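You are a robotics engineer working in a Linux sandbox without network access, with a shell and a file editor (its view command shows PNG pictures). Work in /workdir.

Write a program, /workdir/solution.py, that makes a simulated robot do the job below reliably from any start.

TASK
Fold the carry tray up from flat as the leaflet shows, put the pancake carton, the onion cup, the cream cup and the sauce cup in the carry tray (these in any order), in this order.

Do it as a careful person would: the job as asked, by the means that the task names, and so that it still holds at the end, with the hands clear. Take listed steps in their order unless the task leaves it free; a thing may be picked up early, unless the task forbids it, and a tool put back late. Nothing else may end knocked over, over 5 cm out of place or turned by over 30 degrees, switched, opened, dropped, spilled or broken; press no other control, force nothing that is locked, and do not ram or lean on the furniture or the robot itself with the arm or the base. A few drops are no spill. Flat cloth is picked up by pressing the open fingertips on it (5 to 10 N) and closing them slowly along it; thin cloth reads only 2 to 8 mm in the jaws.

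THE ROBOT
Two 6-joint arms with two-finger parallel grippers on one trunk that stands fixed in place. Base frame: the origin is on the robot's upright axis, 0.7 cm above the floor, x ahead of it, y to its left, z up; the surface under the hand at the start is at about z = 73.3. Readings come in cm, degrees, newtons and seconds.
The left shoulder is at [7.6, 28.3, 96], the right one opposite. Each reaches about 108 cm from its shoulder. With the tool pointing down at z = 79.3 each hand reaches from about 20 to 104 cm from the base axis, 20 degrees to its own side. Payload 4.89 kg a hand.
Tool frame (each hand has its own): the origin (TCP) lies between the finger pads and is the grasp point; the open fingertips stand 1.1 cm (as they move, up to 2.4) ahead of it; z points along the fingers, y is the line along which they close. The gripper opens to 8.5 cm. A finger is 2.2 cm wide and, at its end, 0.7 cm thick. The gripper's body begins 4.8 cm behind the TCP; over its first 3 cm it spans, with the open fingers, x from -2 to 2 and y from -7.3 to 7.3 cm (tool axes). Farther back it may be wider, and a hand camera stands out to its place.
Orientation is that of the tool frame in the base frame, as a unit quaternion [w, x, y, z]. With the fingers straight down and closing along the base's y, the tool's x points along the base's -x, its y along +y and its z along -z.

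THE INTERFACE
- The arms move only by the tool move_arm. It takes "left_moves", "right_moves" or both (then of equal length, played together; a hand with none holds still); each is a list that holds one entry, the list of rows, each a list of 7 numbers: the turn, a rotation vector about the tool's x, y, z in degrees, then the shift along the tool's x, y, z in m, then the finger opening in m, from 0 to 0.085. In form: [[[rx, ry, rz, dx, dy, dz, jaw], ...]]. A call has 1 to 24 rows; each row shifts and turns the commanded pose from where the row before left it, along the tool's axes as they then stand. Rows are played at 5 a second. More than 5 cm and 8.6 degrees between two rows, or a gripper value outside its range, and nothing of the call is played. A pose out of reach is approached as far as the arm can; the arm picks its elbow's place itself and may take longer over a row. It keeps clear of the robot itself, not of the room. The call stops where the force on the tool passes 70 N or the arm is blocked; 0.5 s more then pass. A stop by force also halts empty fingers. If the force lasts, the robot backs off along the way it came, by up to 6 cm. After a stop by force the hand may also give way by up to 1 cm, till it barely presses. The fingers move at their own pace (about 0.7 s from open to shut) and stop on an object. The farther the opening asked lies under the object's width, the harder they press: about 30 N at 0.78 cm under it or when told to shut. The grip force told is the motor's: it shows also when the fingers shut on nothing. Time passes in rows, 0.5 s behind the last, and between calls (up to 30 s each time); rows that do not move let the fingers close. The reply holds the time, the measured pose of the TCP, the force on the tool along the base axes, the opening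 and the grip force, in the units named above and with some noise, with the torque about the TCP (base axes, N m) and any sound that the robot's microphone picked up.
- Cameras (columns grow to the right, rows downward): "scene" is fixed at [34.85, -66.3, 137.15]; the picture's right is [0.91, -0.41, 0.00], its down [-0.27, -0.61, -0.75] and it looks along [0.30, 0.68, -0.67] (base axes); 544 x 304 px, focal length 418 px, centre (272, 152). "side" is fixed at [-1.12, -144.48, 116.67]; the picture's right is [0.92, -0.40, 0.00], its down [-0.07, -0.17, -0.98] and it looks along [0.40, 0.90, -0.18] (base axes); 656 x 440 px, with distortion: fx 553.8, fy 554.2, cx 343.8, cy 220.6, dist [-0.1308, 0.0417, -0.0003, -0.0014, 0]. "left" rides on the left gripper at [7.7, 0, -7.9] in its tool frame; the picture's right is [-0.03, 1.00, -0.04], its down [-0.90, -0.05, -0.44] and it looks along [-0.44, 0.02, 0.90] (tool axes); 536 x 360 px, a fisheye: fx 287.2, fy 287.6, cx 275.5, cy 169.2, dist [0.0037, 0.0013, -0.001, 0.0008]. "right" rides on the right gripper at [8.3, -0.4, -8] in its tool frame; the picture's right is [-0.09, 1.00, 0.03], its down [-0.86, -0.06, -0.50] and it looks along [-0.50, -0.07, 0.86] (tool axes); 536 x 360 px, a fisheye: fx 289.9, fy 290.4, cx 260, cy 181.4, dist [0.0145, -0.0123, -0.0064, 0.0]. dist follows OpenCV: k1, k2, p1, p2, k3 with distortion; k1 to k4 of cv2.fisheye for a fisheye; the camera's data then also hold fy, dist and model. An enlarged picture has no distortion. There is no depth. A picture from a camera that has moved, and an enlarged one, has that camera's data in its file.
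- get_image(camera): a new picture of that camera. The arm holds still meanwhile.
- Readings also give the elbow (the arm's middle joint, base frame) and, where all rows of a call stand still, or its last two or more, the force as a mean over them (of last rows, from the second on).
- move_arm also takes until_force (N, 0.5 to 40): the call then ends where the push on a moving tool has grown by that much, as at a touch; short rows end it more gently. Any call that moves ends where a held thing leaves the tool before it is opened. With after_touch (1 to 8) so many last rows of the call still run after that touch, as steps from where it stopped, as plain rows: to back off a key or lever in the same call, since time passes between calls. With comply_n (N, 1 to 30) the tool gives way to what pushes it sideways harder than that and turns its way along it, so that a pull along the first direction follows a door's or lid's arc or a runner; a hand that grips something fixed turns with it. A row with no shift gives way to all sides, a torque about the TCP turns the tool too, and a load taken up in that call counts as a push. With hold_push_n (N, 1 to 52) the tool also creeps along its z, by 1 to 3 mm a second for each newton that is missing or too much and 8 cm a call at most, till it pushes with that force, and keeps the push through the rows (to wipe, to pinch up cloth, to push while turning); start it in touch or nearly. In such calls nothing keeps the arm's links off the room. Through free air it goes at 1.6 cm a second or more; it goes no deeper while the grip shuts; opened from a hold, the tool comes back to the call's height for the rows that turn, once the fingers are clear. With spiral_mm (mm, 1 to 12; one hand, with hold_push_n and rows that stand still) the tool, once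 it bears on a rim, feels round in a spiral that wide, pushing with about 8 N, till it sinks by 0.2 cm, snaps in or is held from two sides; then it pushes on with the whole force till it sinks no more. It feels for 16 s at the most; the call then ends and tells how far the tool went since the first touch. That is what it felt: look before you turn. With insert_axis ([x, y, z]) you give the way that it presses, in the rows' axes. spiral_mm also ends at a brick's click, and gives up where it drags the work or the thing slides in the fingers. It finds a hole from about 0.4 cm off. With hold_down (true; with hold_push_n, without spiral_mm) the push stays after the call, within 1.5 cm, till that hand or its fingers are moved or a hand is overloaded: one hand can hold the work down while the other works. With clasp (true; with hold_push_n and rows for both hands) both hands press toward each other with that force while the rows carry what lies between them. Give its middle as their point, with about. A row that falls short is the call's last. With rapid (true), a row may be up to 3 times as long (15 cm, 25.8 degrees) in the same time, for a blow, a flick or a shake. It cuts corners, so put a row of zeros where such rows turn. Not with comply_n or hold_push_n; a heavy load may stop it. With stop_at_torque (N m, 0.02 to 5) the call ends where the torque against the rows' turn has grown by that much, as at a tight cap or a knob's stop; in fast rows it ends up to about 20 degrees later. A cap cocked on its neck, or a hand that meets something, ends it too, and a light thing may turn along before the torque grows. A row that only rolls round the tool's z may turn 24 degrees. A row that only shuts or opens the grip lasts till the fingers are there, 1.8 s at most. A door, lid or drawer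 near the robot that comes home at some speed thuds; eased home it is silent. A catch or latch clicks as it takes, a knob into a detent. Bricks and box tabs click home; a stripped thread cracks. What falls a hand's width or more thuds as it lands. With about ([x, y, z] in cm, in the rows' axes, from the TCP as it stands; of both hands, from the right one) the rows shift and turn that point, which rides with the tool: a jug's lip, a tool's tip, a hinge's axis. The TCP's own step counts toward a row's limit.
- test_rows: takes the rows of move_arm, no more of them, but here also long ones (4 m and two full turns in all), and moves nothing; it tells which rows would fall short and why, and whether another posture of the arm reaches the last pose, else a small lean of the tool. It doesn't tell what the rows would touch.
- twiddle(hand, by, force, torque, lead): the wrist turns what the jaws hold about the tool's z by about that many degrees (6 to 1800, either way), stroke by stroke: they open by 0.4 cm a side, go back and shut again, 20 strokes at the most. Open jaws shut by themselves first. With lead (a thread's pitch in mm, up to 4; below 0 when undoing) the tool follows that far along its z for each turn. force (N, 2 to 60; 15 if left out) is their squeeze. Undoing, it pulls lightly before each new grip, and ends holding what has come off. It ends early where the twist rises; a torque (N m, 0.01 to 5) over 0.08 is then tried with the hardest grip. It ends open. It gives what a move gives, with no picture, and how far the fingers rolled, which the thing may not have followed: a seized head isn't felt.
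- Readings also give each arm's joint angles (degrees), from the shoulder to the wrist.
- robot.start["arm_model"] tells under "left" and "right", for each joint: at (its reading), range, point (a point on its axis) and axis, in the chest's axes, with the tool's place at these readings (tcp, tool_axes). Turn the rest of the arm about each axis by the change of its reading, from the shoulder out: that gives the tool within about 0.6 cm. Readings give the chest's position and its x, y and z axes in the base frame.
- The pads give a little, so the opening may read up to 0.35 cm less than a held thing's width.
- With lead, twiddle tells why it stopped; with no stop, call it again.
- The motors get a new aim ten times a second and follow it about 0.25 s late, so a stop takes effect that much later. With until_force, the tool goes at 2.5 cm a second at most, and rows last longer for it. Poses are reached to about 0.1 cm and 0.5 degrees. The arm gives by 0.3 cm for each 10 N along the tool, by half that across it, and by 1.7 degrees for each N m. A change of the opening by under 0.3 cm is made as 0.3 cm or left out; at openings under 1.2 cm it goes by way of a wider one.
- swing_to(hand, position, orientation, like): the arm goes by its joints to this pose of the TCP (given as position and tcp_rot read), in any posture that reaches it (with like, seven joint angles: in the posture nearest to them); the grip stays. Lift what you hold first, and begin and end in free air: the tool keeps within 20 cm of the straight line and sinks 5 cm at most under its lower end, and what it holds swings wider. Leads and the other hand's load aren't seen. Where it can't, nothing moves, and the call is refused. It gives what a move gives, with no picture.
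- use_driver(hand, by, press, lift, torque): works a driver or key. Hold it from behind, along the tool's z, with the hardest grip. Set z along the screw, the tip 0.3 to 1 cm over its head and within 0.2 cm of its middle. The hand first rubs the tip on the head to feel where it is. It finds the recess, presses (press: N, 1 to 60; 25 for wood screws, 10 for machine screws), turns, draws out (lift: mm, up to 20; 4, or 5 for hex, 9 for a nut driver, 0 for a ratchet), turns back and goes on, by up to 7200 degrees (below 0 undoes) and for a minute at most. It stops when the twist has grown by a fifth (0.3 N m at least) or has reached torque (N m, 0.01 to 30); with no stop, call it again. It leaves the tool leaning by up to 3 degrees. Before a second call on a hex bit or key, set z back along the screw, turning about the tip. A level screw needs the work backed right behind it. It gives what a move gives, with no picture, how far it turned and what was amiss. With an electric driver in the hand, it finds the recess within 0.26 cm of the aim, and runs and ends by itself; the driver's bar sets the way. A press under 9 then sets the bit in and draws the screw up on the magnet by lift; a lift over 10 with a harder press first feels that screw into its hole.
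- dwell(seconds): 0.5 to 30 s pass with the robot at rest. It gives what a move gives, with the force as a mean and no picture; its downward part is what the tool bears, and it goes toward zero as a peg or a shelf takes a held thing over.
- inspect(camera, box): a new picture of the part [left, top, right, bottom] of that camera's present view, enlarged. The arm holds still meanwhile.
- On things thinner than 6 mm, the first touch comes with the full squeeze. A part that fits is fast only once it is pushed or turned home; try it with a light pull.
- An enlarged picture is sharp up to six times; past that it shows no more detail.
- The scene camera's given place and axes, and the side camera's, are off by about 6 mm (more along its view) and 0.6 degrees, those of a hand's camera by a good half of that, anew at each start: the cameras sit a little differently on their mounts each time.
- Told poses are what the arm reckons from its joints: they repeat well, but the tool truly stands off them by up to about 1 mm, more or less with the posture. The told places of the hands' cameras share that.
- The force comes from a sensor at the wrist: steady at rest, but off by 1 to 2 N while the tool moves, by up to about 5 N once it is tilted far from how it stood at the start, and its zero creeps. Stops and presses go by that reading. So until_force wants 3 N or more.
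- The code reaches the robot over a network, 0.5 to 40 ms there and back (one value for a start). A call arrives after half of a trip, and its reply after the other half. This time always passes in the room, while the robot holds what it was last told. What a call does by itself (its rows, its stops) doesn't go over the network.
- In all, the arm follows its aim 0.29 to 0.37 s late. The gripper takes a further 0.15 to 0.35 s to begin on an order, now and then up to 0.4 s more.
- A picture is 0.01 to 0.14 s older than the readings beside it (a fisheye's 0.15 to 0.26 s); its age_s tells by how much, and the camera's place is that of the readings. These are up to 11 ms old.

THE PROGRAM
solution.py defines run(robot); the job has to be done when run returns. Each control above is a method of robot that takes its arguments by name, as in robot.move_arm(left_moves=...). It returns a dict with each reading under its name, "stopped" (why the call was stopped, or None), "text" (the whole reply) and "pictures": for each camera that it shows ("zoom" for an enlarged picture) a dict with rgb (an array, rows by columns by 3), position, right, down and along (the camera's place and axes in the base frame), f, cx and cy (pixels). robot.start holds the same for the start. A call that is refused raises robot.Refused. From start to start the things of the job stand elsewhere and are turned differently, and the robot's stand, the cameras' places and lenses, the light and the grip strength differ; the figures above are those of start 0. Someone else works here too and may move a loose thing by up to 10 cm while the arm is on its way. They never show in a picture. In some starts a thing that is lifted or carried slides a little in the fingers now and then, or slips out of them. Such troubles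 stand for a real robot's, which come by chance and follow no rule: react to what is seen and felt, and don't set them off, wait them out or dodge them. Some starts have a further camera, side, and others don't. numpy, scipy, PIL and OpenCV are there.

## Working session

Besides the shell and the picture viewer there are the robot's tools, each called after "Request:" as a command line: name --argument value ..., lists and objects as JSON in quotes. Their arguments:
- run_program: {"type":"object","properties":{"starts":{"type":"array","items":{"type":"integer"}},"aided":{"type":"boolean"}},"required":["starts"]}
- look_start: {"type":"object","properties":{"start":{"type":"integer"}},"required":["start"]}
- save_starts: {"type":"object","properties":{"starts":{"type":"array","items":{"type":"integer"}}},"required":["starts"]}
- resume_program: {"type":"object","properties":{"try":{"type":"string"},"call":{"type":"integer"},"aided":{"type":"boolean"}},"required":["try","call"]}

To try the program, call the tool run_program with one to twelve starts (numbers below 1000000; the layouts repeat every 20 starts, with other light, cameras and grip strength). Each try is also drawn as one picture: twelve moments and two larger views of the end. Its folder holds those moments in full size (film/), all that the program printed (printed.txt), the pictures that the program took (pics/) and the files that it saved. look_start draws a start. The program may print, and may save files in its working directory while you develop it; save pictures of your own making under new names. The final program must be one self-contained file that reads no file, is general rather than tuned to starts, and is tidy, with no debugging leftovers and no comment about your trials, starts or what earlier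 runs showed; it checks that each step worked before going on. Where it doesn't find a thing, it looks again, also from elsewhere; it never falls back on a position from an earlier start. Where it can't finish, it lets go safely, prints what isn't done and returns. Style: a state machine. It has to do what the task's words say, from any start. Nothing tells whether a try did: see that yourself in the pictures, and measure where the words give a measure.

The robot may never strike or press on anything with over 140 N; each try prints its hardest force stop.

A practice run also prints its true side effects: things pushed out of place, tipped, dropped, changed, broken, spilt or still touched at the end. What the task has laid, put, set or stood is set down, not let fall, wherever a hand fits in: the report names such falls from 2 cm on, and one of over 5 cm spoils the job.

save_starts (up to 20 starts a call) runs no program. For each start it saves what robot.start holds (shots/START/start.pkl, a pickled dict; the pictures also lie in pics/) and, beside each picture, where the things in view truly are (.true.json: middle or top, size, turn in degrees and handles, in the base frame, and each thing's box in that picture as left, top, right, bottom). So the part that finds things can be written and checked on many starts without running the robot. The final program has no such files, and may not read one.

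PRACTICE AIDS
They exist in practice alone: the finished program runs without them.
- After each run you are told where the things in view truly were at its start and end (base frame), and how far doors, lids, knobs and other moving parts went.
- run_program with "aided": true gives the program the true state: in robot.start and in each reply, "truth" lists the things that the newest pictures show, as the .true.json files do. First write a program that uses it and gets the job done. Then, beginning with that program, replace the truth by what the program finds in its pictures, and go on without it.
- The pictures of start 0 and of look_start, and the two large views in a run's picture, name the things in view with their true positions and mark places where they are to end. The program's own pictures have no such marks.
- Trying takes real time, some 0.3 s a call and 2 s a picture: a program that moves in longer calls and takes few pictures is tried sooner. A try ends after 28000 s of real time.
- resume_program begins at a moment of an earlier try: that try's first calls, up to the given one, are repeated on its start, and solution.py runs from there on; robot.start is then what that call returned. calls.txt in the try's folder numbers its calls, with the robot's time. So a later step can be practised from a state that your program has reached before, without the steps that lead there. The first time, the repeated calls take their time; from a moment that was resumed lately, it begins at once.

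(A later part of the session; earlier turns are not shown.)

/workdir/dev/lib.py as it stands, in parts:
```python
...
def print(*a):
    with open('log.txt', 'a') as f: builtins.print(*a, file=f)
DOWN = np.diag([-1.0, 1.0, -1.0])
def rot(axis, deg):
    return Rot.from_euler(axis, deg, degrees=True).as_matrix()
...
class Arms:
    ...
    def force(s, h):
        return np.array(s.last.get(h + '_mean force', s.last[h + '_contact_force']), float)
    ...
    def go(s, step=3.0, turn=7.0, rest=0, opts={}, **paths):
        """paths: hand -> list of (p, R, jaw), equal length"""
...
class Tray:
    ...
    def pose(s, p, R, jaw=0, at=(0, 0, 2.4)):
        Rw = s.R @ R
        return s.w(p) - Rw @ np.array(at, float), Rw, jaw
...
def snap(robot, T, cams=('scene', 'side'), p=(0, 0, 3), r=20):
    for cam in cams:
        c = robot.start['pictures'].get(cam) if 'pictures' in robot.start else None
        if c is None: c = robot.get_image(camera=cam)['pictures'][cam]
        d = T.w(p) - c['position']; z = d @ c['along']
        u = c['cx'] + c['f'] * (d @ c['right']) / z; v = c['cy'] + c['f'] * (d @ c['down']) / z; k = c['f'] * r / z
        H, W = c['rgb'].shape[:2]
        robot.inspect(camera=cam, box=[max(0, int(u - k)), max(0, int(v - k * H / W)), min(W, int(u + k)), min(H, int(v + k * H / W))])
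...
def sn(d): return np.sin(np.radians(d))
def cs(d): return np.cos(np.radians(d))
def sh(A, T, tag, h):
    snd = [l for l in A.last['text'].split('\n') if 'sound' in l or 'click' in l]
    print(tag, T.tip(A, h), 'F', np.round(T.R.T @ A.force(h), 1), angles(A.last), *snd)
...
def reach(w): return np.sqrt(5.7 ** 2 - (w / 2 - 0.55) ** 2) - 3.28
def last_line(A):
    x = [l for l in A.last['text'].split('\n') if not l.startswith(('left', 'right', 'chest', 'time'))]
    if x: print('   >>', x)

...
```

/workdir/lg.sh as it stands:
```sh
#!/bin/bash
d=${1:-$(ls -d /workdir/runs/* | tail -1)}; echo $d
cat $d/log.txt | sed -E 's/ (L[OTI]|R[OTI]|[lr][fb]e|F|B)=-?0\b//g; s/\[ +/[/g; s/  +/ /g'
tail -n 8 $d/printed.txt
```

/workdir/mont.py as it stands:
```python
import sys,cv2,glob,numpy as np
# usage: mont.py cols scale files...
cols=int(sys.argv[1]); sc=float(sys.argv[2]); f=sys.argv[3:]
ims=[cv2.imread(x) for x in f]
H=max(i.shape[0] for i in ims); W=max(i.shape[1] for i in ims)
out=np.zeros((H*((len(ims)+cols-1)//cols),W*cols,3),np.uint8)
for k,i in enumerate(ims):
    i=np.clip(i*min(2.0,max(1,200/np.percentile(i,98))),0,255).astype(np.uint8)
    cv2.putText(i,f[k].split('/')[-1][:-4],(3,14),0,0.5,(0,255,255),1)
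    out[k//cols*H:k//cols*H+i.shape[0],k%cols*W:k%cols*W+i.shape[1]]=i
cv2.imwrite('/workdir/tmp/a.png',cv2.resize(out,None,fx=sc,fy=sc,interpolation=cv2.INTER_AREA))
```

Request:
resume_program --try "runs/016_start6" --call 64 --aided true

```text
start 6: the program ran to its end; ended at 230 s after 16 calls; force stops 0; side effects: carry is still touched; carry right back ear is still touched; carry right inner is still touched; picture: runs/017_start6/film.png
truly, at the start (base frame, cm): carry tray middle [52.5, 0.0, 74.4], turned -91.0 degrees; pancake carton middle [45.8, 33.5, 76.3], turned 147.0 degrees; carry tray inside top [52.9, 0.0, 74.6], turned -91.0 degrees; onion cup middle [57.8, 34.6, 75.9], turned -116.0 degrees; cream cup middle [45.4, -27.5, 75.9], turned -41.0 degrees; sauce cup middle [64.7, -25.7, 75.9], turned -94.0 degrees; carry tray right inner wall middle [52.2, -17.4, 74.4], turned to 0.0 degrees (shut 90.0, open 0.0); carry tray right wall top middle [52.2, -14.6, 74.4], turned to 0.0 degrees (shut 90.0, open 0.0); carry tray right back ear middle [62.4, -12.6, 74.4], turned to 0.0 degrees (shut 90.0, open 0.0); carry tray right outer wall middle [52.3, -11.8, 74.4], turned to 0.0 degrees (shut 90.0, open 0.0); carry tray right front ear middle [42.1, -12.2, 74.4], turned to 0.0 degrees (shut 90.0, open 0.0); carry tray back wall middle [62.8, -0.1, 74.4], turned to 0.0 degrees (shut 90.0, open 0.0); carry tray left inner wall middle [52.8, 17.4, 74.4], turned to 0.0 degrees (shut 90.0, open 0.0); carry tray left wall top middle [52.7, 14.7, 74.4], turned to 0.0 degrees (shut 90.0, open 0.0); carry tray front wall middle [42.2, 0.2, 74.4], turned to 0.0 degrees (shut 90.0, open 0.0); carry tray left back ear middle [62.9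, 12.3, 74.4], turned to 0.0 degrees (shut 90.0, open 0.0)
truly, at the end (base frame, cm): carry tray middle [52.4, 0.1, 74.4], turned -90.0 degrees; pancake carton middle [45.8, 33.5, 76.3], turned 147.0 degrees; carry tray inside top [52.8, 0.1, 74.6], turned -90.0 degrees; onion cup middle [57.8, 34.6, 75.9], turned -116.0 degrees; cream cup middle [45.4, -27.5, 75.9], turned -41.0 degrees; sauce cup middle [64.7, -25.7, 75.9], turned -94.0 degrees; carry tray right inner wall middle [52.3, -12.8, 75.7], turned to 146.0 degrees (shut 90.0, open 0.0); carry tray right back ear middle [57.0, -9.4, 77.2], turned to 82.4 degrees (shut 90.0, open 0.0); carry tray right front ear middle [47.6, -9.2, 77.2], turned to 84.4 degrees (shut 90.0, open 0.0); carry tray right outer wall middle [52.3, -11.8, 74.4], turned to -0.0 degrees (shut 90.0, open 0.0); carry tray left outer wall middle [52.5, 11.9, 74.4], turned to 0.0 degrees (shut 90.0, open 0.0); carry tray right wall top middle [52.2, -14.6, 74.5], turned to 3.7 degrees (shut 90.0, open 0.0); carry tray left wall top middle [52.5, 14.7, 74.4], turned to -0.0 degrees (shut 90.0, open 0.0); carry tray left back ear middle [61.3, 12.4, 76.7], turned to -12.1 degrees (shut 90.0, open 0.0); carry tray back wall middle [60.5, 0.0, 76.9], turned to 82.6 degrees (shut 90.0, open 0.0); carry tray front wall middle [44.3, 0.1, 76.9], turned to 83.4 degrees (shut 90.0, open 0.0)
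truly, parts that move: carry tray right inner wall turns from 90 (shut) to 0 (open) degrees: 0 at the start, 0 to 154.7 on the way, 146 at the end; carry tray right wall top turns from 90 (shut) to 0 (open) degrees: 0 at the start, 0 to 14.6 on the way, 3.7 at the end; carry tray right back ear turns from 90 (shut) to 0 (open) degrees: 0 at the start, 0 to 88.3 on the way, 82.4 at the end; carry tray right outer wall turns from 90 (shut) to 0 (open) degrees: 0 at the start, -0.1 to 60 on the way, -0 at the end; carry tray right front ear turns from 90 (shut) to 0 (open) degrees: 0 at the start, 0 to 88.3 on the way, 84.4 at the end; carry tray back wall turns from 90 (shut) to 0 (open) degrees: 0 at the start, 0 to 84.2 on the way, 82.6 at the end; carry tray left inner wall turns from 90 (shut) to 0 (open) degrees: 0 at the start, 0 to 0 on the way, -0 at the end; carry tray left wall top turns from 90 (shut) to 0 (open) degrees: 0 at the start, 0 to 0 on the way, -0 at the end
```

```bash
cd /workdir && ./lg.sh | cut -c1-220
```

```text
/workdir/runs/017_start6
raise [-0.02 -13.51 3.39] F [-0.2 -3. 2.9] F=84 B=82 lfe=-13 lbe=-12 rfe=84 rbe=84 RO=59 RT=8 RI=86 tray [52.4, 0.1, 74.4] -90.0 t0
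over [-0.02 -9.64 7.65] F [-0. -0.8 -0.5] F=83 B=82 lfe=-13 lbe=-12 rfe=84 rbe=82 RO=43 RT=2 RI=61 tray [52.4, 0.1, 74.4] -90.0 t0
roll 70 [-0.03 -9.14 6.84] F [0.2 -0.7 1.2] F=83 B=82 lfe=-13 lbe=-12 rfe=84 rbe=82 RO=41 RT=4 RI=71 tray [52.4, 0.1, 74.4] -90.0 t0
roll 90 [-0.03 -8.4 5.61] F [0.7 -1.2 2.2] F=83 B=82 lfe=-13 lbe=-12 rfe=84 rbe=82 RO=36 RT=7 RI=94 tray [52.4, 0.1, 74.4] -90.0 t0
roll 110 [-0.04 -8.22 4.27] F [-0.9 -0.4 2.6] F=83 B=82 lfe=-13 lbe=-12 rfe=84 rbe=82 RO=28 RT=8 RI=115 tray [52.4, 0.1, 74.4] -90.0 t0
roll 130 [-0.03 -8.62 3. ] F [-0.3 -0.2 2.4] F=83 B=83 lfe=-13 lbe=-12 rfe=84 rbe=82 RO=16 RT=8 RI=130 tray [52.4, 0.1, 74.4] -90.0 t0
roll 150 [-0.02 -9.45 1.9 ] F [0.8 0. 2.3] F=83 B=83 lfe=-13 lbe=-12 rfe=84 rbe=82 RT=7 RI=136 tray [52.4, 0.1, 74.4] -90.0 t0
roll 160 [-0.05 -10.02 1.53] F [-0.3 0.4 2.8] F=83 B=83 lfe=-13 lbe=-12 rfe=84 rbe=82 RT=6 RI=136 tray [52.4, 0.1, 74.4] -90.0 t0
straddle [-0.05 -8.48 1.86] F [-0.1 -1.6 1. ] F=83 B=83 lfe=-13 lbe=-12 rfe=86 rbe=86 RO=15 RT=10 RI=155 tray [52.4, 0.1, 74.4] -90.0 t0
2.4
pinch 1.6 [-0.03 -8.71 2.24] F [-0.4 -0.2 0.5] F=83 B=83 lfe=-13 lbe=-12 rfe=87 rbe=87 RO=15 RT=7 RI=153 tray [52.4, 0.1, 74.4] -90.0 t0
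 1.6 0.0 [-0.7 2.81 40.61]
pinch 1.2 [-0.05 -8.87 2.21] F [-0.5 0.3 0.3] F=83 B=83 lfe=-13 lbe=-12 rfe=88 rbe=88 RO=12 RT=5 RI=148 tray [52.4, 0.1, 74.4] -90.0 t0
 1.22 0.0 [-0.59 2.77 40.56]
pinch 0.9 [-0.08 -9.01 2.27] F [0.5 0.2 0.5] F=83 B=83 lfe=-13 lbe=-12 rfe=88 rbe=88 RO=12 RT=5 RI=147 tray [52.4, 0.1, 74.4] -90.0 t0
 0.83 0.1 [-0.69 2.73 40.58]
pinch 0.6 [-0.09 -9.03 2.22] F [0.4 0.1 0.5] F=83 B=83 lfe=-13 lbe=-12 rfe=88 rbe=88 RO=11 RT=5 RI=147 tray [52.4, 0.1, 74.4] -90.0 t0
 0.67 0.3 [-0.7 2.76 40.6 ]
open [-0.05 -8.98 1.76] F [-0.6 2.6 2.2] F=83 B=83 lbe=-12 rfe=84 rbe=82 RT=4 RI=146 tray [52.4, 0.1, 74.4] -90.0 t0
```

View /workdir/runs/017_start6/film.png

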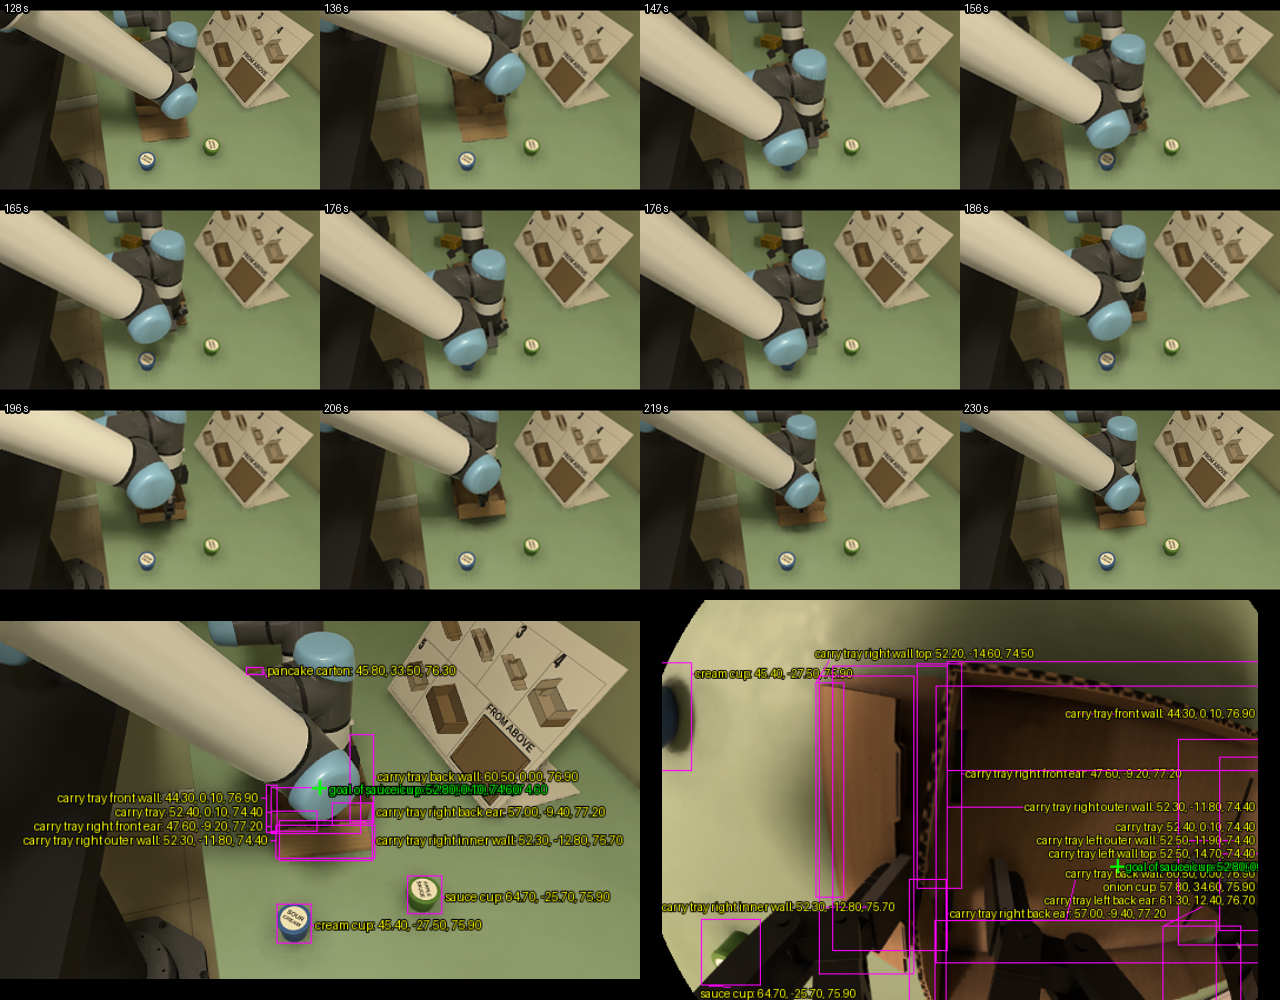

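```bash
cd /workdir && tail -18 runs/017_start6/calls.txt; ls runs/017_start6/film runs/017_start6/pics
```

```text
63 193.0 s move_arm
64 195.7 s move_arm
65 200.9 s move_arm
66 204.6 s move_arm
67 206.4 s move_arm
68 208.5 s move_arm
69 210.6 s move_arm
70 212.6 s move_arm
71 214.7 s move_arm
72 216.3 s move_arm
73 219.2 s move_arm
74 221.3 s move_arm
75 223.3 s move_arm
76 225.4 s move_arm
77 227.4 s move_arm
78 227.5 s get_image
79 229.5 s move_arm
80 229.6 s get_image
runs/017_start6/film:
00_128s.png
01_136s.png
02_147s.png
03_156s.png
04_165s.png
05_176s.png
06_176s.png
07_186s.png
08_196s.png
09_206s.png
10_219s.png
11_230s.png

runs/017_start6/pics:
107_right.json
107_right.png
109_right.json
109_right.png
```

```bash
cd /workdir && cat > dev/e1.py <<'EOF'
def run(robot):
    A = Arms(robot); T = Tray([52.4, 0.1, 74.3], -0.5, 7.8, 9.3, 4.98)
    h='right'; e=-1
    def Q(v, z, w, jaw=None):
        return T.pose([0, e * (T.b - v), z], DOWN, w if jaw is None else jaw, (0, -e * w / 2, reach(w)))
    W = 5.5
    for q in [Q(-8.5, 10, W), Q(-8.5, 2.5, W), Q(-5, 3, W), Q(-3.2, 3.3, W), Q(-1.4, 3.7, W)]:
        A.go(right=[q], step=1, rest=3); sh(A, T, 'raise', h); print(A.last['right_gripper_width'])
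        robot.get_image(camera='right')
    snap(robot, T, p=(0, -10, 4), r=13)
EOF
cat dev/lib.py dev/e1.py > solution.py
```

```text
(no output)
```

Request:
resume_program --try "runs/016_start6" --call 64 --aided true

```text
start 6: the program ran to its end; ended at 207 s after 14 calls; force stops 0; side effects: carry is still touched; carry right inner is still touched; picture: runs/018_start6/film.png
truly, at the start (base frame, cm): carry tray middle [52.5, 0.0, 74.4], turned -91.0 degrees; pancake carton middle [45.8, 33.5, 76.3], turned 147.0 degrees; carry tray inside top [52.9, 0.0, 74.6], turned -91.0 degrees; onion cup middle [57.8, 34.6, 75.9], turned -116.0 degrees; cream cup middle [45.4, -27.5, 75.9], turned -41.0 degrees; sauce cup middle [64.7, -25.7, 75.9], turned -94.0 degrees; carry tray right inner wall middle [52.2, -17.4, 74.4], turned to 0.0 degrees (shut 90.0, open 0.0); carry tray right wall top middle [52.2, -14.6, 74.4], turned to 0.0 degrees (shut 90.0, open 0.0); carry tray right back ear middle [62.4, -12.6, 74.4], turned to 0.0 degrees (shut 90.0, open 0.0); carry tray right outer wall middle [52.3, -11.8, 74.4], turned to 0.0 degrees (shut 90.0, open 0.0); carry tray right front ear middle [42.1, -12.2, 74.4], turned to 0.0 degrees (shut 90.0, open 0.0); carry tray back wall middle [62.8, -0.1, 74.4], turned to 0.0 degrees (shut 90.0, open 0.0); carry tray left inner wall middle [52.8, 17.4, 74.4], turned to 0.0 degrees (shut 90.0, open 0.0); carry tray left wall top middle [52.7, 14.7, 74.4], turned to 0.0 degrees (shut 90.0, open 0.0); carry tray front wall middle [42.2, 0.2, 74.4], turned to 0.0 degrees (shut 90.0, open 0.0); carry tray left back ear middle [62.9, 12.3, 74.4], turned to 0.0 degrees (shut 90.0, open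 0.0)
truly, at the end (base frame, cm): carry tray middle [52.4, 0.1, 74.4], turned -90.0 degrees; pancake carton middle [45.8, 33.5, 76.3], turned 147.0 degrees; carry tray inside top [52.8, 0.1, 74.6], turned -90.0 degrees; onion cup middle [57.8, 34.6, 75.9], turned -116.0 degrees; cream cup middle [45.4, -27.5, 75.9], turned -41.0 degrees; sauce cup middle [64.7, -25.7, 75.9], turned -94.0 degrees; carry tray right wall top middle [52.3, -12.0, 79.0], turned to 7.9 degrees (shut 90.0, open 0.0); carry tray right inner wall middle [52.3, -10.0, 80.4], turned to 86.1 degrees (shut 90.0, open 0.0); carry tray right outer wall middle [52.3, -10.6, 76.6], turned to 58.3 degrees (shut 90.0, open 0.0); carry tray left outer wall middle [52.5, 11.9, 74.4], turned to 0.0 degrees (shut 90.0, open 0.0); carry tray right back ear middle [57.0, -9.3, 77.2], turned to 83.5 degrees (shut 90.0, open 0.0); carry tray right front ear middle [47.7, -9.2, 77.1], turned to 84.4 degrees (shut 90.0, open 0.0); carry tray left wall top middle [52.5, 14.7, 74.4], turned to -0.0 degrees (shut 90.0, open 0.0); carry tray left back ear middle [61.3, 12.4, 76.7], turned to -12.1 degrees (shut 90.0, open 0.0); carry tray back wall middle [60.5, 0.0, 76.9], turned to 82.5 degrees (shut 90.0, open 0.0); carry tray front wall middle [44.3, 0.1, 76.9], turned to 83.9 degrees (shut 90.0, open 0.0)
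truly, parts that move: carry tray right inner wall turns from 90 (shut) to 0 (open) degrees: 0 at the start, 0 to 90.5 on the way, 86.1 at the end; carry tray right wall top turns from 90 (shut) to 0 (open) degrees: 0 at the start, 0 to 7.9 on the way, 7.9 at the end; carry tray right back ear turns from 90 (shut) to 0 (open) degrees: 0 at the start, 0 to 83.5 on the way, 83.5 at the end; carry tray right outer wall turns from 90 (shut) to 0 (open) degrees: 0 at the start, 0 to 58.3 on the way, 58.3 at the end; carry tray right front ear turns from 90 (shut) to 0 (open) degrees: 0 at the start, 0 to 84.4 on the way, 84.4 at the end; carry tray back wall turns from 90 (shut) to 0 (open) degrees: 0 at the start, 0 to 83.1 on the way, 82.5 at the end; carry tray left inner wall turns from 90 (shut) to 0 (open) degrees: 0 at the start, 0 to 0 on the way, -0 at the end; carry tray left wall top turns from 90 (shut) to 0 (open) degrees: 0 at the start, 0 to 0 on the way, -0 at the end
```

```bash
cd /workdir && ./lg.sh | cut -c1-220; d=$(ls -d runs/* | tail -1); python3 mont.py 3 0.9 $(ls $d/pics/*right.png | tail -4) $(ls $d/pics/*zoom.png)
```

```text
/workdir/runs/018_start6
raise [-0.01 -20.53 9.61] F [0.3 0.2 -0.4] F=84 B=83 lfe=-13 lbe=-12 RO=28 RT=1 RI=53 tray [52.4, 0.1, 74.4] -90.0 t0
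5.5
raise [-0.09 -20.57 2.08] F [0.5 -0.5 0.8] F=84 B=83 lfe=-13 lbe=-12 RO=22 RT=2 RI=61 tray [52.4, 0.1, 74.4] -90.0 t0
5.5
raise [-0.05 -17.12 2.63] F [-0.2 -3.5 2.6] F=84 B=83 lbe=-12 rfe=84 rbe=82 RO=31 RT=6 RI=86 tray [52.4, 0.1, 74.4] -90.0 t0
5.63
raise [-0.03 -15.27 2.99] F [-0.4 -3.3 3.2] F=84 B=83 lbe=-12 rfe=84 rbe=82 RO=43 RT=8 RI=90 tray [52.4, 0.1, 74.4] -90.0 t0
5.82
raise [-0.04 -13.54 3.38] F [1.1 -3.3 2.5] F=84 B=82 lbe=-12 rfe=84 rbe=84 RO=58 RT=8 RI=86 tray [52.4, 0.1, 74.4] -90.0 t0
5.95
```

View /workdir/tmp/a.png

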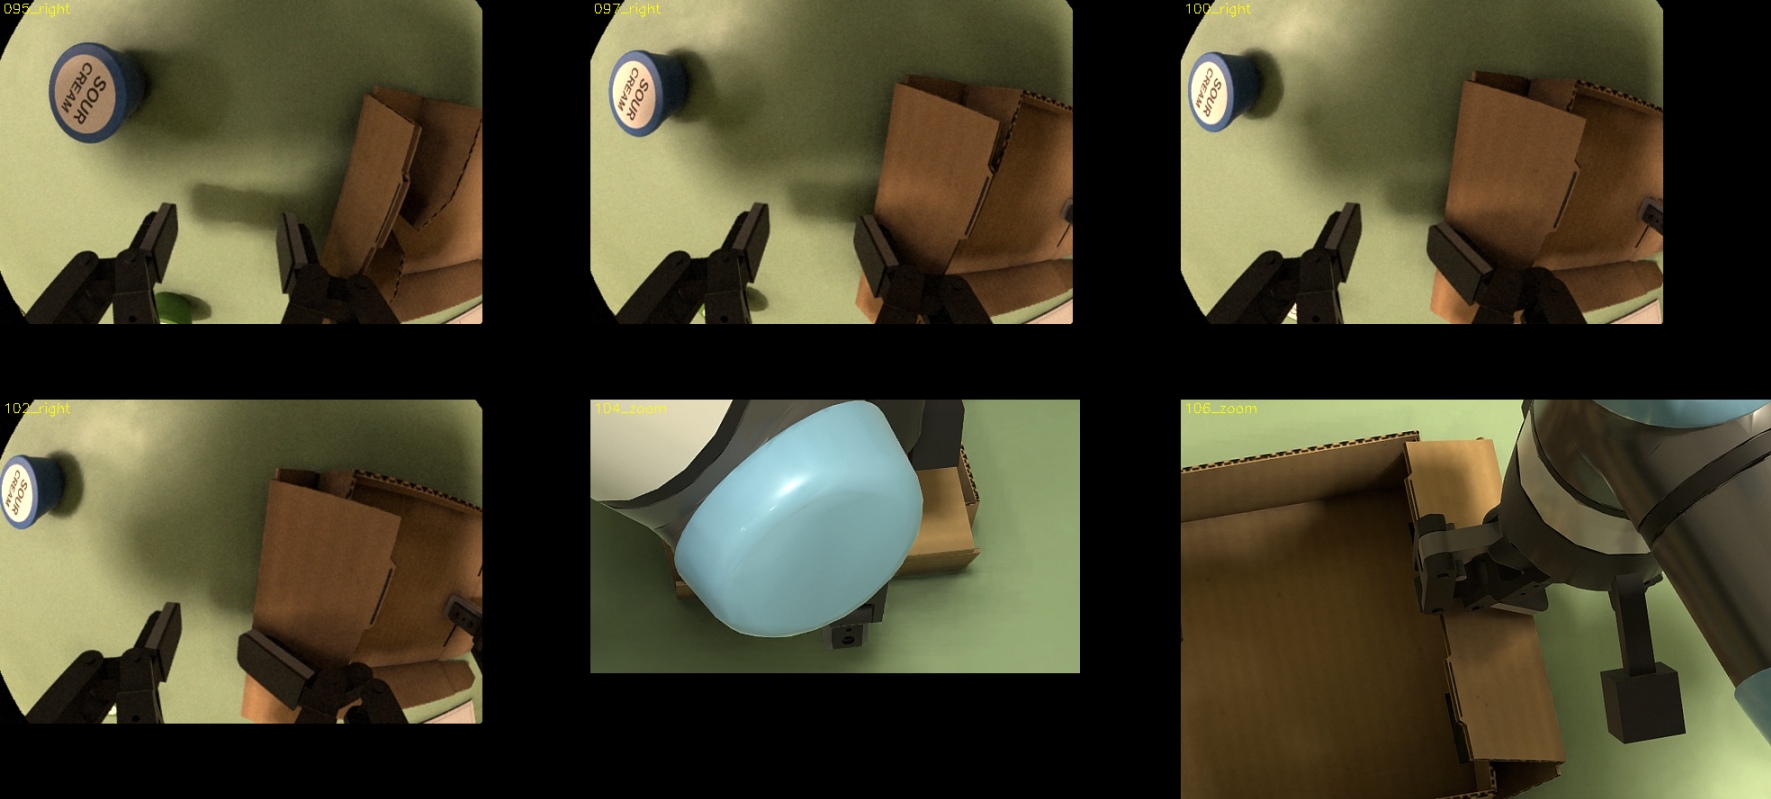

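```bash
cd /workdir && cat > dev/e1.py <<'EOF'
def run(robot):
    A = Arms(robot); T = Tray([52.4, 0.1, 74.3], -0.5, 7.8, 9.3, 4.98)
    h='right'; e=-1
    R0 = rot('z', -90 * e) @ DOWN
    def Q(v, z, side=-1.1, tilt=0):
        return T.pose([0, e * (T.b - v), z], rot('x', e * tilt) @ R0, 0, (side, 0, 2.4))
    A.go(right=[Q(-7.5, 11), Q(-7.5, 1.5)], rest=1)
    A.go(right=[Q(-5, 1.8), Q(-2.5, 3.5), Q(-0.1, 4)], step=0.6, rest=3); sh(A, T, 'raise', h)
    A.last = robot.dwell(seconds=6)
    def P(t):
        rt = np.clip(t - 90, 8, 90); r = 3.8
        v = 0.65 * sn(rt) + r * sn(t) - 0.15 * cs(t); z = T.h + 0.15 + 0.65 * cs(rt) + r * cs(t) + 0.15 * sn(t)
        return Q(v, z, np.interp(t, [70, 110], [-1.1, 1.1]), np.interp(t, [120, 150], [0, 6]))
    A.go(right=[Q(-0.1, 6.2), P(55)], step=0.6, rest=3); sh(A, T, 'over', h)
    for ts in [(60,70),(80,90),(100,110),(120,130),(140,150),(155,160),(165,),(170,),(175,),(180,),(184,),(188,)]:
        ok = A.go(right=[P(t) for t in ts], step=0.5, rest=3); sh(A, T, 'roll %d' % ts[-1], h); last_line(A)
        if np.linalg.norm(A.force(h))>15 or not ok: break
    robot.inspect(camera='left', box=[40,60,220,220])
    A.go(right=[P(150)], step=0.6, rest=3); sh(A, T, 'rel', h)
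    robot.inspect(camera='left', box=[40,60,220,220])
EOF
cat dev/lib.py dev/e1.py > solution.py
```

```text
(no output)
```

Request:
resume_program --try "runs/016_start6" --call 64 --aided true

```text
start 6: the program ran to its end; ended at 237 s after 19 calls; force stops 0; side effects: carry is still touched; carry right inner is still touched; picture: runs/019_start6/film.png
truly, at the start (base frame, cm): carry tray middle [52.5, 0.0, 74.4], turned -91.0 degrees; pancake carton middle [45.8, 33.5, 76.3], turned 147.0 degrees; carry tray inside top [52.9, 0.0, 74.6], turned -91.0 degrees; onion cup middle [57.8, 34.6, 75.9], turned -116.0 degrees; cream cup middle [45.4, -27.5, 75.9], turned -41.0 degrees; sauce cup middle [64.7, -25.7, 75.9], turned -94.0 degrees; carry tray right inner wall middle [52.2, -17.4, 74.4], turned to 0.0 degrees (shut 90.0, open 0.0); carry tray right wall top middle [52.2, -14.6, 74.4], turned to 0.0 degrees (shut 90.0, open 0.0); carry tray right back ear middle [62.4, -12.6, 74.4], turned to 0.0 degrees (shut 90.0, open 0.0); carry tray right outer wall middle [52.3, -11.8, 74.4], turned to 0.0 degrees (shut 90.0, open 0.0); carry tray right front ear middle [42.1, -12.2, 74.4], turned to 0.0 degrees (shut 90.0, open 0.0); carry tray back wall middle [62.8, -0.1, 74.4], turned to 0.0 degrees (shut 90.0, open 0.0); carry tray left inner wall middle [52.8, 17.4, 74.4], turned to 0.0 degrees (shut 90.0, open 0.0); carry tray left wall top middle [52.7, 14.7, 74.4], turned to 0.0 degrees (shut 90.0, open 0.0); carry tray front wall middle [42.2, 0.2, 74.4], turned to 0.0 degrees (shut 90.0, open 0.0); carry tray left back ear middle [62.9, 12.3, 74.4], turned to 0.0 degrees (shut 90.0, open 0.0)
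truly, at the end (base frame, cm): carry tray middle [52.3, 0.0, 74.4], turned -91.0 degrees; pancake carton middle [45.8, 33.5, 76.3], turned 147.0 degrees; carry tray inside top [52.8, 0.0, 74.6], turned -91.0 degrees; onion cup middle [57.8, 34.6, 75.9], turned -116.0 degrees; cream cup middle [45.4, -27.5, 75.9], turned -41.0 degrees; sauce cup middle [64.7, -25.7, 75.9], turned -94.0 degrees; carry tray right inner wall middle [52.2, -7.7, 77.9], turned to 106.8 degrees (shut 90.0, open 0.0); carry tray right wall top middle [52.2, -9.3, 79.7], turned to 41.4 degrees (shut 90.0, open 0.0); carry tray right outer wall middle [52.2, -9.4, 76.9], turned to 87.0 degrees (shut 90.0, open 0.0); carry tray left outer wall middle [52.5, 11.9, 74.4], turned to 0.0 degrees (shut 90.0, open 0.0); carry tray right back ear middle [56.8, -9.0, 77.1], turned to 89.2 degrees (shut 90.0, open 0.0); carry tray right front ear middle [47.7, -8.9, 77.1], turned to 89.3 degrees (shut 90.0, open 0.0); carry tray left wall top middle [52.5, 14.7, 74.4], turned to -0.0 degrees (shut 90.0, open 0.0); carry tray back wall middle [60.4, 0.0, 76.9], turned to 84.9 degrees (shut 90.0, open 0.0); carry tray front wall middle [44.3, 0.1, 76.9], turned to 85.0 degrees (shut 90.0, open 0.0); carry tray left back ear middle [61.2, 12.3, 76.7], turned to -12.1 degrees (shut 90.0, open 0.0)
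truly, parts that move: carry tray right inner wall turns from 90 (shut) to 0 (open) degrees: 0 at the start, 0 to 131.2 on the way, 106.8 at the end; carry tray right wall top turns from 90 (shut) to 0 (open) degrees: 0 at the start, 0 to 57.3 on the way, 41.4 at the end; carry tray right back ear turns from 90 (shut) to 0 (open) degrees: 0 at the start, 0 to 90.1 on the way, 89.2 at the end; carry tray right outer wall turns from 90 (shut) to 0 (open) degrees: 0 at the start, 0 to 90.7 on the way, 87 at the end; carry tray right front ear turns from 90 (shut) to 0 (open) degrees: 0 at the start, 0 to 90 on the way, 89.3 at the end; carry tray back wall turns from 90 (shut) to 0 (open) degrees: 0 at the start, 0 to 84.9 on the way, 84.9 at the end; carry tray left inner wall turns from 90 (shut) to 0 (open) degrees: 0 at the start, 0 to 0 on the way, -0 at the end; carry tray left wall top turns from 90 (shut) to 0 (open) degrees: 0 at the start, 0 to 0 on the way, -0 at the end
```

```bash
cd /workdir && ./lg.sh | cut -c1-220
```

```text
/workdir/runs/019_start6
raise [-0.07 -10.54 3.9 ] F [0.5 -3.4 -1.1] F=83 B=82 lbe=-12 rfe=90 rbe=90 RO=90 RT=2 RI=53 tray [52.4, 0.1, 74.4] -90.0 t0
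over [0.01 -7.26 8.05] F [-0.4 -1. 0. ] F=83 B=82 lbe=-12 rfe=89 rbe=89 RO=86 RT=3 RI=61 tray [52.3, 0.1, 74.4] -91.0 t0
roll 70 [-0.03 -6.76 7.2 ] F [0.6 -0.7 1.1] F=83 B=82 lbe=-12 rfe=89 rbe=89 RO=85 RT=5 RI=72 tray [52.3, 0.1, 74.4] -91.0 t0
roll 90 [0. -5.38 5.88] F [0.9 -0.6 1.8] F=83 B=82 lbe=-12 rfe=90 rbe=90 RO=90 RT=7 RI=82 tray [52.3, 0.1, 74.4] -91.0 t0
roll 110 [-0.02 -4.34 4.6 ] F [0.1 -0.2 1.7] F=83 B=82 lbe=-12 rfe=90 rbe=90 RO=90 RT=10 RI=99 tray [52.3, 0.1, 74.4] -91.0 t0
roll 130 [-0.07 -4.77 3.26] F [-0. 0.5 2.2] F=83 B=82 lbe=-12 rfe=90 rbe=90 RO=89 RT=10 RI=119 tray [52.3, 0.1, 74.4] -91.0 t0
roll 150 [-0.02 -5.47 2.15] F [-0.8 4.3 2.4] F=83 B=83 lbe=-12 rfe=90 rbe=90 RO=90 RT=14 RI=131 tray [52.3, 0.1, 74.4] -91.0 t0
roll 160 [-0.05 -5.97 1.72] F [0.8 6.4 2.8] F=84 B=84 lbe=-12 rfe=90 rbe=90 RO=90 RT=25 RI=130 tray [52.3, 0.1, 74.4] -91.0 t0
roll 165 [-0.04 -6.28 1.51] F [0.3 6.3 2.2] F=84 B=84 lbe=-12 rfe=90 rbe=90 RO=90 RT=32 RI=128 tray [52.3, 0.1, 74.4] -91.0 t0
roll 170 [-0.03 -6.55 1.37] F [-0.6 6.5 0.7] F=84 B=84 lbe=-12 rfe=90 rbe=90 RO=90 RT=37 RI=127 tray [52.3, 0.1, 74.4] -91.0 t0
roll 175 [-0.04 -6.92 1.21] F [-0.1 7.3 0.1] F=85 B=84 lbe=-12 rfe=90 rbe=90 RO=90 RT=45 RI=126 tray [52.3, 0.1, 74.4] -91.0 t0
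roll 180 [-0.04 -7.22 1.09] F [1.3 8.3 -1.2] F=85 B=85 lbe=-12 rfe=90 rbe=90 RO=91 RT=51 RI=124 tray [52.3, 0.1, 74.4] -91.0 t0
roll 184 [-0.05 -7.42 1.03] F [1.9 8.6 -2.6] F=85 B=85 lbe=-12 rfe=90 rbe=90 RO=91 RT=56 RI=123 tray [52.3, 0.1, 74.4] -91.0 t0
roll 188 [-0.06 -7.52 1.01] F [1.8 12.4 -5. ] F=85 B=85 lbe=-12 rfe=90 rbe=90 RO=91 RT=57 RI=122 tray [52.3, 0.1, 74.4] -91.0 t0
rel [-0.01 -5.6 2.11] F [0.5 0.8 0. ] F=85 B=85 lbe=-12 rfe=89 rbe=89 RO=87 RT=41 RI=107 tray [52.3, 0.0, 74.4] -91.0 t0
```

```bash
cd /workdir && tail -20 runs/019_start6/calls.txt | tr '\n' ';' ; cat > dev/e1.py <<'EOF'
def run(robot):
    A = Arms(robot); T = Tray([52.35, 0.1, 74.3], -0.5, 7.8, 9.3, 4.98)
    h='right'; e=-1
    R0 = rot('z', -90 * e) @ DOWN
    def Q(v, z, side=-1.1, tilt=0):
        return T.pose([0, e * (T.b - v), z], rot('x', e * tilt) @ R0, 0, (side, 0, 2.4))
    for v, z in [(2.0,2.2),(1.4,2.1),(0.9,2.0),(0.6,1.8),(0.5,1.6),(0.45,1.4),(0.4,1.2),(0.35,1.0),(0.3,0.8)]:
        ok = A.go(right=[Q(v,z,1.1,6)], step=0.3, rest=3); sh(A, T, 'v %.1f' % v, h); last_line(A)
        if np.linalg.norm(A.force(h))>20 or not ok: break
    robot.inspect(camera='left', box=[40,60,220,220])
    A.go(right=[Q(3,2,1.1,6)], step=0.6, rest=3); sh(A, T, 'rel', h)
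    robot.inspect(camera='left', box=[40,60,220,220])
EOF
cat dev/lib.py dev/e1.py > solution.py
```

```text
64 195.7 s move_arm;65 199.9 s move_arm;66 204.4 s move_arm;67 210.9 s dwell;68 214.4 s move_arm;69 216.2 s move_arm;70 218.3 s move_arm;71 220.4 s move_arm;72 222.4 s move_arm;73 224.5 s move_arm;74 226.1 s move_arm;75 227.6 s move_arm;76 229.1 s move_arm;77 230.5 s move_arm;78 232.0 s move_arm;79 233.4 s move_arm;80 234.9 s move_arm;81 234.9 s inspect;82 237.2 s move_arm;83 237.2 s inspect;
```

Request:
resume_program --try "runs/019_start6" --call 73 --aided true

```text
start 6: the program ran to its end; ended at 241 s after 12 calls; force stops 0; side effects: carry is still touched; carry right inner is still touched; picture: runs/020_start6/film.png
truly, at the start (base frame, cm): carry tray middle [52.5, 0.0, 74.4], turned -91.0 degrees; pancake carton middle [45.8, 33.5, 76.3], turned 147.0 degrees; carry tray inside top [52.9, 0.0, 74.6], turned -91.0 degrees; onion cup middle [57.8, 34.6, 75.9], turned -116.0 degrees; cream cup middle [45.4, -27.5, 75.9], turned -41.0 degrees; sauce cup middle [64.7, -25.7, 75.9], turned -94.0 degrees; carry tray right inner wall middle [52.2, -17.4, 74.4], turned to 0.0 degrees (shut 90.0, open 0.0); carry tray right wall top middle [52.2, -14.6, 74.4], turned to 0.0 degrees (shut 90.0, open 0.0); carry tray right back ear middle [62.4, -12.6, 74.4], turned to 0.0 degrees (shut 90.0, open 0.0); carry tray right outer wall middle [52.3, -11.8, 74.4], turned to 0.0 degrees (shut 90.0, open 0.0); carry tray right front ear middle [42.1, -12.2, 74.4], turned to 0.0 degrees (shut 90.0, open 0.0); carry tray back wall middle [62.8, -0.1, 74.4], turned to 0.0 degrees (shut 90.0, open 0.0); carry tray left inner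 wall middle [52.8, 17.4, 74.4], turned to 0.0 degrees (shut 90.0, open 0.0); carry tray left wall top middle [52.7, 14.7, 74.4], turned to 0.0 degrees (shut 90.0, open 0.0); carry tray front wall middle [42.2, 0.2, 74.4], turned to 0.0 degrees (shut 90.0, open 0.0); carry tray left back ear middle [62.9, 12.3, 74.4], turned to 0.0 degrees (shut 90.0, open 0.0)
truly, at the end (base frame, cm): carry tray middle [52.4, 0.0, 74.4], turned -90.0 degrees; pancake carton middle [45.8, 33.5, 76.3], turned 147.0 degrees; carry tray inside top [52.8, 0.0, 74.6], turned -90.0 degrees; onion cup middle [57.8, 34.6, 75.9], turned -116.0 degrees; cream cup middle [45.4, -27.5, 75.9], turned -41.0 degrees; sauce cup middle [64.7, -25.7, 75.9], turned -94.0 degrees; carry tray right inner wall middle [52.3, -7.8, 77.9], turned to 102.9 degrees (shut 90.0, open 0.0); carry tray right wall top middle [52.3, -9.4, 79.6], turned to 44.8 degrees (shut 90.0, open 0.0); carry tray right outer wall middle [52.3, -9.5, 76.9], turned to 86.6 degrees (shut 90.0, open 0.0); carry tray left outer wall middle [52.5, 11.8, 74.4], turned to 0.1 degrees (shut 90.0, open 0.0); carry tray right back ear middle [56.8, -9.1, 77.1], turned to 89.2 degrees (shut 90.0, open 0.0); carry tray right front ear middle [47.7, -9.0, 77.1], turned to 89.2 degrees (shut 90.0, open 0.0); carry tray left wall top middle [52.5, 14.6, 74.4], turned to -0.0 degrees (shut 90.0, open 0.0); carry tray back wall middle [60.4, -0.1, 76.9], turned to 85.0 degrees (shut 90.0, open 0.0); carry tray front wall middle [44.3, 0.0, 76.9], turned to 85.1 degrees (shut 90.0, open 0.0); carry tray left back ear middle [61.2, 12.3, 76.7], turned to -12.1 degrees (shut 90.0, open 0.0)
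truly, parts that move: carry tray right inner wall turns from 90 (shut) to 0 (open) degrees: 0 at the start, 0 to 131.2 on the way, 102.9 at the end; carry tray right wall top turns from 90 (shut) to 0 (open) degrees: 0 at the start, 0 to 59.5 on the way, 44.8 at the end; carry tray right back ear turns from 90 (shut) to 0 (open) degrees: 0 at the start, 0 to 90.1 on the way, 89.2 at the end; carry tray right outer wall turns from 90 (shut) to 0 (open) degrees: 0 at the start, 0 to 90.7 on the way, 86.6 at the end; carry tray right front ear turns from 90 (shut) to 0 (open) degrees: 0 at the start, 0 to 90 on the way, 89.2 at the end; carry tray back wall turns from 90 (shut) to 0 (open) degrees: 0 at the start, 0 to 85 on the way, 85 at the end; carry tray left inner wall turns from 90 (shut) to 0 (open) degrees: 0 at the start, 0 to 0 on the way, -0 at the end; carry tray left wall top turns from 90 (shut) to 0 (open) degrees: 0 at the start, 0 to 0 on the way, -0 at the end
```

```bash
cd /workdir && ./lg.sh | cut -c1-220
```

```text
/workdir/runs/020_start6
v 2.0 [-0.06 -6.1 1.99] F [0.8 10.1 -0.7] F=84 B=84 lbe=-12 rfe=90 rbe=90 RO=90 RT=24 RI=130 tray [52.3, 0.1, 74.4] -91.0 t0
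v 1.4 [-0.01 -6.69 1.83] F [-0.7 10.4 -2.4] F=84 B=84 lbe=-12 rfe=90 rbe=90 RO=90 RT=36 RI=128 tray [52.4, 0.0, 74.4] -90.0 t0
v 0.9 [-0.04 -7.16 1.67] F [1.3 10.8 -3.8] F=85 B=85 lbe=-12 rfe=90 rbe=90 RO=91 RT=46 RI=126 tray [52.4, 0.0, 74.4] -90.0 t0
v 0.6 [-0.02 -7.46 1.57] F [1.5 10.4 -1.8] F=85 B=85 lbe=-12 rfe=90 rbe=90 RO=91 RT=53 RI=124 tray [52.4, 0.0, 74.4] -90.0 t0
v 0.5 [-0.05 -7.56 1.53] F [-0.3 8. 2.2] F=85 B=85 lbe=-12 rfe=90 rbe=90 RO=91 RT=57 RI=122 tray [52.4, 0.0, 74.4] -90.0 t0
v 0.5 [-0.02 -7.55 1.39] F [-0.6 9. 4.8] F=85 B=85 lbe=-12 rfe=90 rbe=90 RO=91 RT=58 RI=121 tray [52.4, 0.0, 74.4] -90.0 t0
v 0.4 [-0.01 -7.56 1.27] F [-0.2 10.8 5.7] F=85 B=85 lbe=-12 rfe=90 rbe=90 RO=91 RT=59 RI=120 tray [52.4, 0.0, 74.4] -90.0 t0
v 0.3 [-0.01 -7.57 1.09] F [-0.5 11.3 6.2] F=85 B=85 lbe=-12 rfe=90 rbe=90 RO=91 RT=59 RI=120 tray [52.4, 0.0, 74.4] -90.0 t0
v 0.3 [-0. -7.58 0.96] F [-0.6 13.4 7. ] F=85 B=85 lbe=-12 rfe=90 rbe=90 RO=90 RT=60 RI=120 tray [52.4, 0.0, 74.4] -90.0 t0
rel [-0.04 -5.39 1.79] F [-0. 0.3 0.6] F=85 B=85 lbe=-12 rfe=89 rbe=89 RO=87 RT=45 RI=103 tray [52.4, 0.0, 74.4] -90.0 t0
```

```bash
cd /workdir && d=$(ls -d runs/* | tail -1); python3 mont.py 2 1.3 $(ls $d/pics/*zoom.png); tail -5 $d/calls.txt
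```

```text
81 237.3 s move_arm
82 238.8 s move_arm
83 238.8 s inspect
84 241.1 s move_arm
85 241.2 s inspect
```

View /workdir/tmp/a.png

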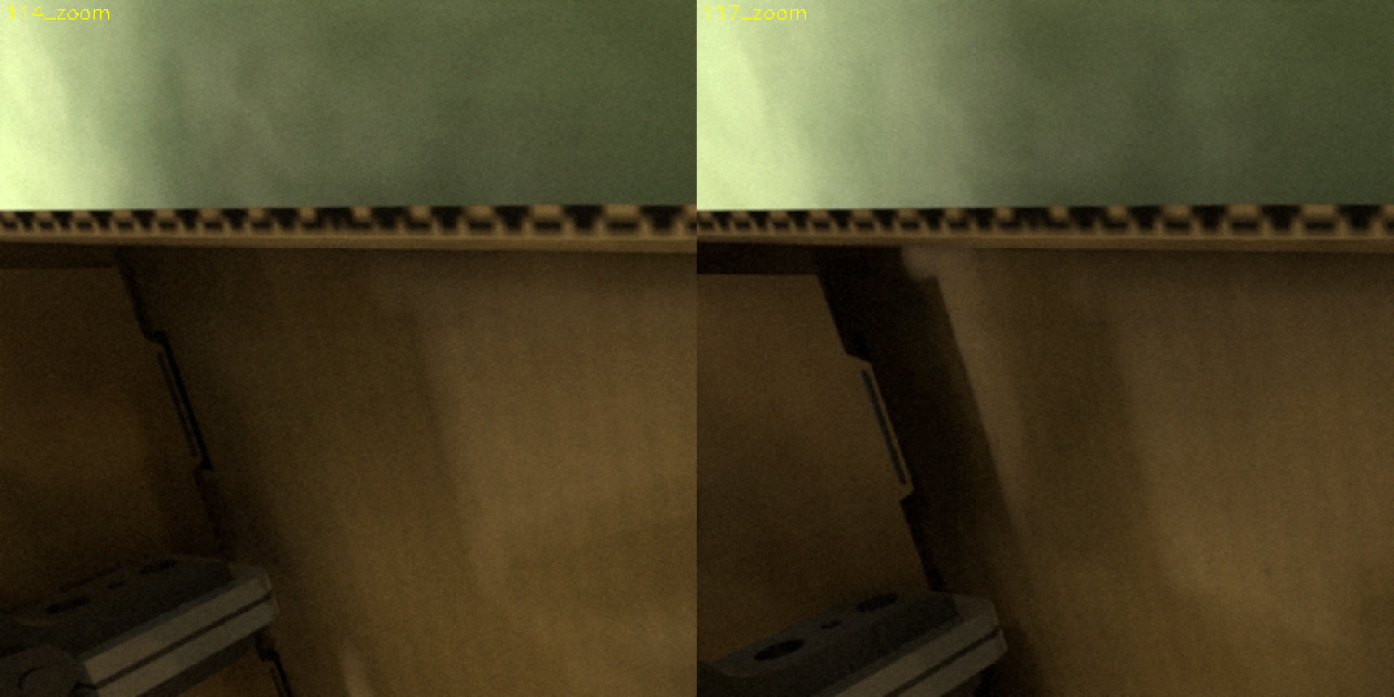

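```bash
cd /workdir && cat > dev/e1.py <<'EOF'
def run(robot):
    A = Arms(robot); T = Tray([52.35, 0.0, 74.3], -0.5, 7.8, 9.3, 4.98)
    h='right'; e=-1
    R0 = rot('z', -90 * e) @ DOWN
    def Q(v, z, side=-1.1, tilt=0):
        return T.pose([0, e * (T.b - v), z], rot('x', e * tilt) @ R0, 0, (side, 0, 2.4))
    def press():
        for z in [5.6,5.3,5.0,4.7,4.4]:
            ok = A.go(right=[Q(0.5,z,0)], step=0.3, rest=3); sh(A, T, 'z %.1f' % z, h); last_line(A)
            if np.linalg.norm(A.force(h))>28 or not ok: break
    A.go(right=[Q(3,5,1.1),Q(2,6.2,1.1),Q(0.5,6.2,0)], step=0.6, rest=3); sh(A, T, 'top', h)
    press()
    A.go(right=[Q(0.5,5.9,0)], step=0.6, rest=3); sh(A, T, 'rel', h)
    A.go(right=[Q(2.9,5.9,1.1),Q(2.9,2,1.1,6)], step=0.6, rest=3); sh(A, T, 'in', h)
    for v, z in [(2.0,1.8),(1.6,1.8),(1.3,1.9),(1.0,2.0),(0.7,2.0),(0.5,1.8),(0.5,1.4)]:
        ok = A.go(right=[Q(v,z,1.1,6)], step=0.3, rest=3); sh(A, T, 'v %.1f' % v, h); last_line(A)
        if np.linalg.norm(A.force(h))>18 or not ok: break
    A.go(right=[Q(3,2,1.1,6)], step=0.6, rest=3); sh(A, T, 'rel', h)
    A.go(right=[Q(3,5,1.1),Q(2,6.2,1.1),Q(0.5,6.2,0)], step=0.6, rest=3); sh(A, T, 'top', h)
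    press()
    A.go(right=[Q(0.5,12,0)], step=0.6, rest=3); sh(A, T, 'rel', h)
    robot.inspect(camera='left', box=[40,60,220,220])
EOF
cat dev/lib.py dev/e1.py > solution.py
```

```text
(no output)
```

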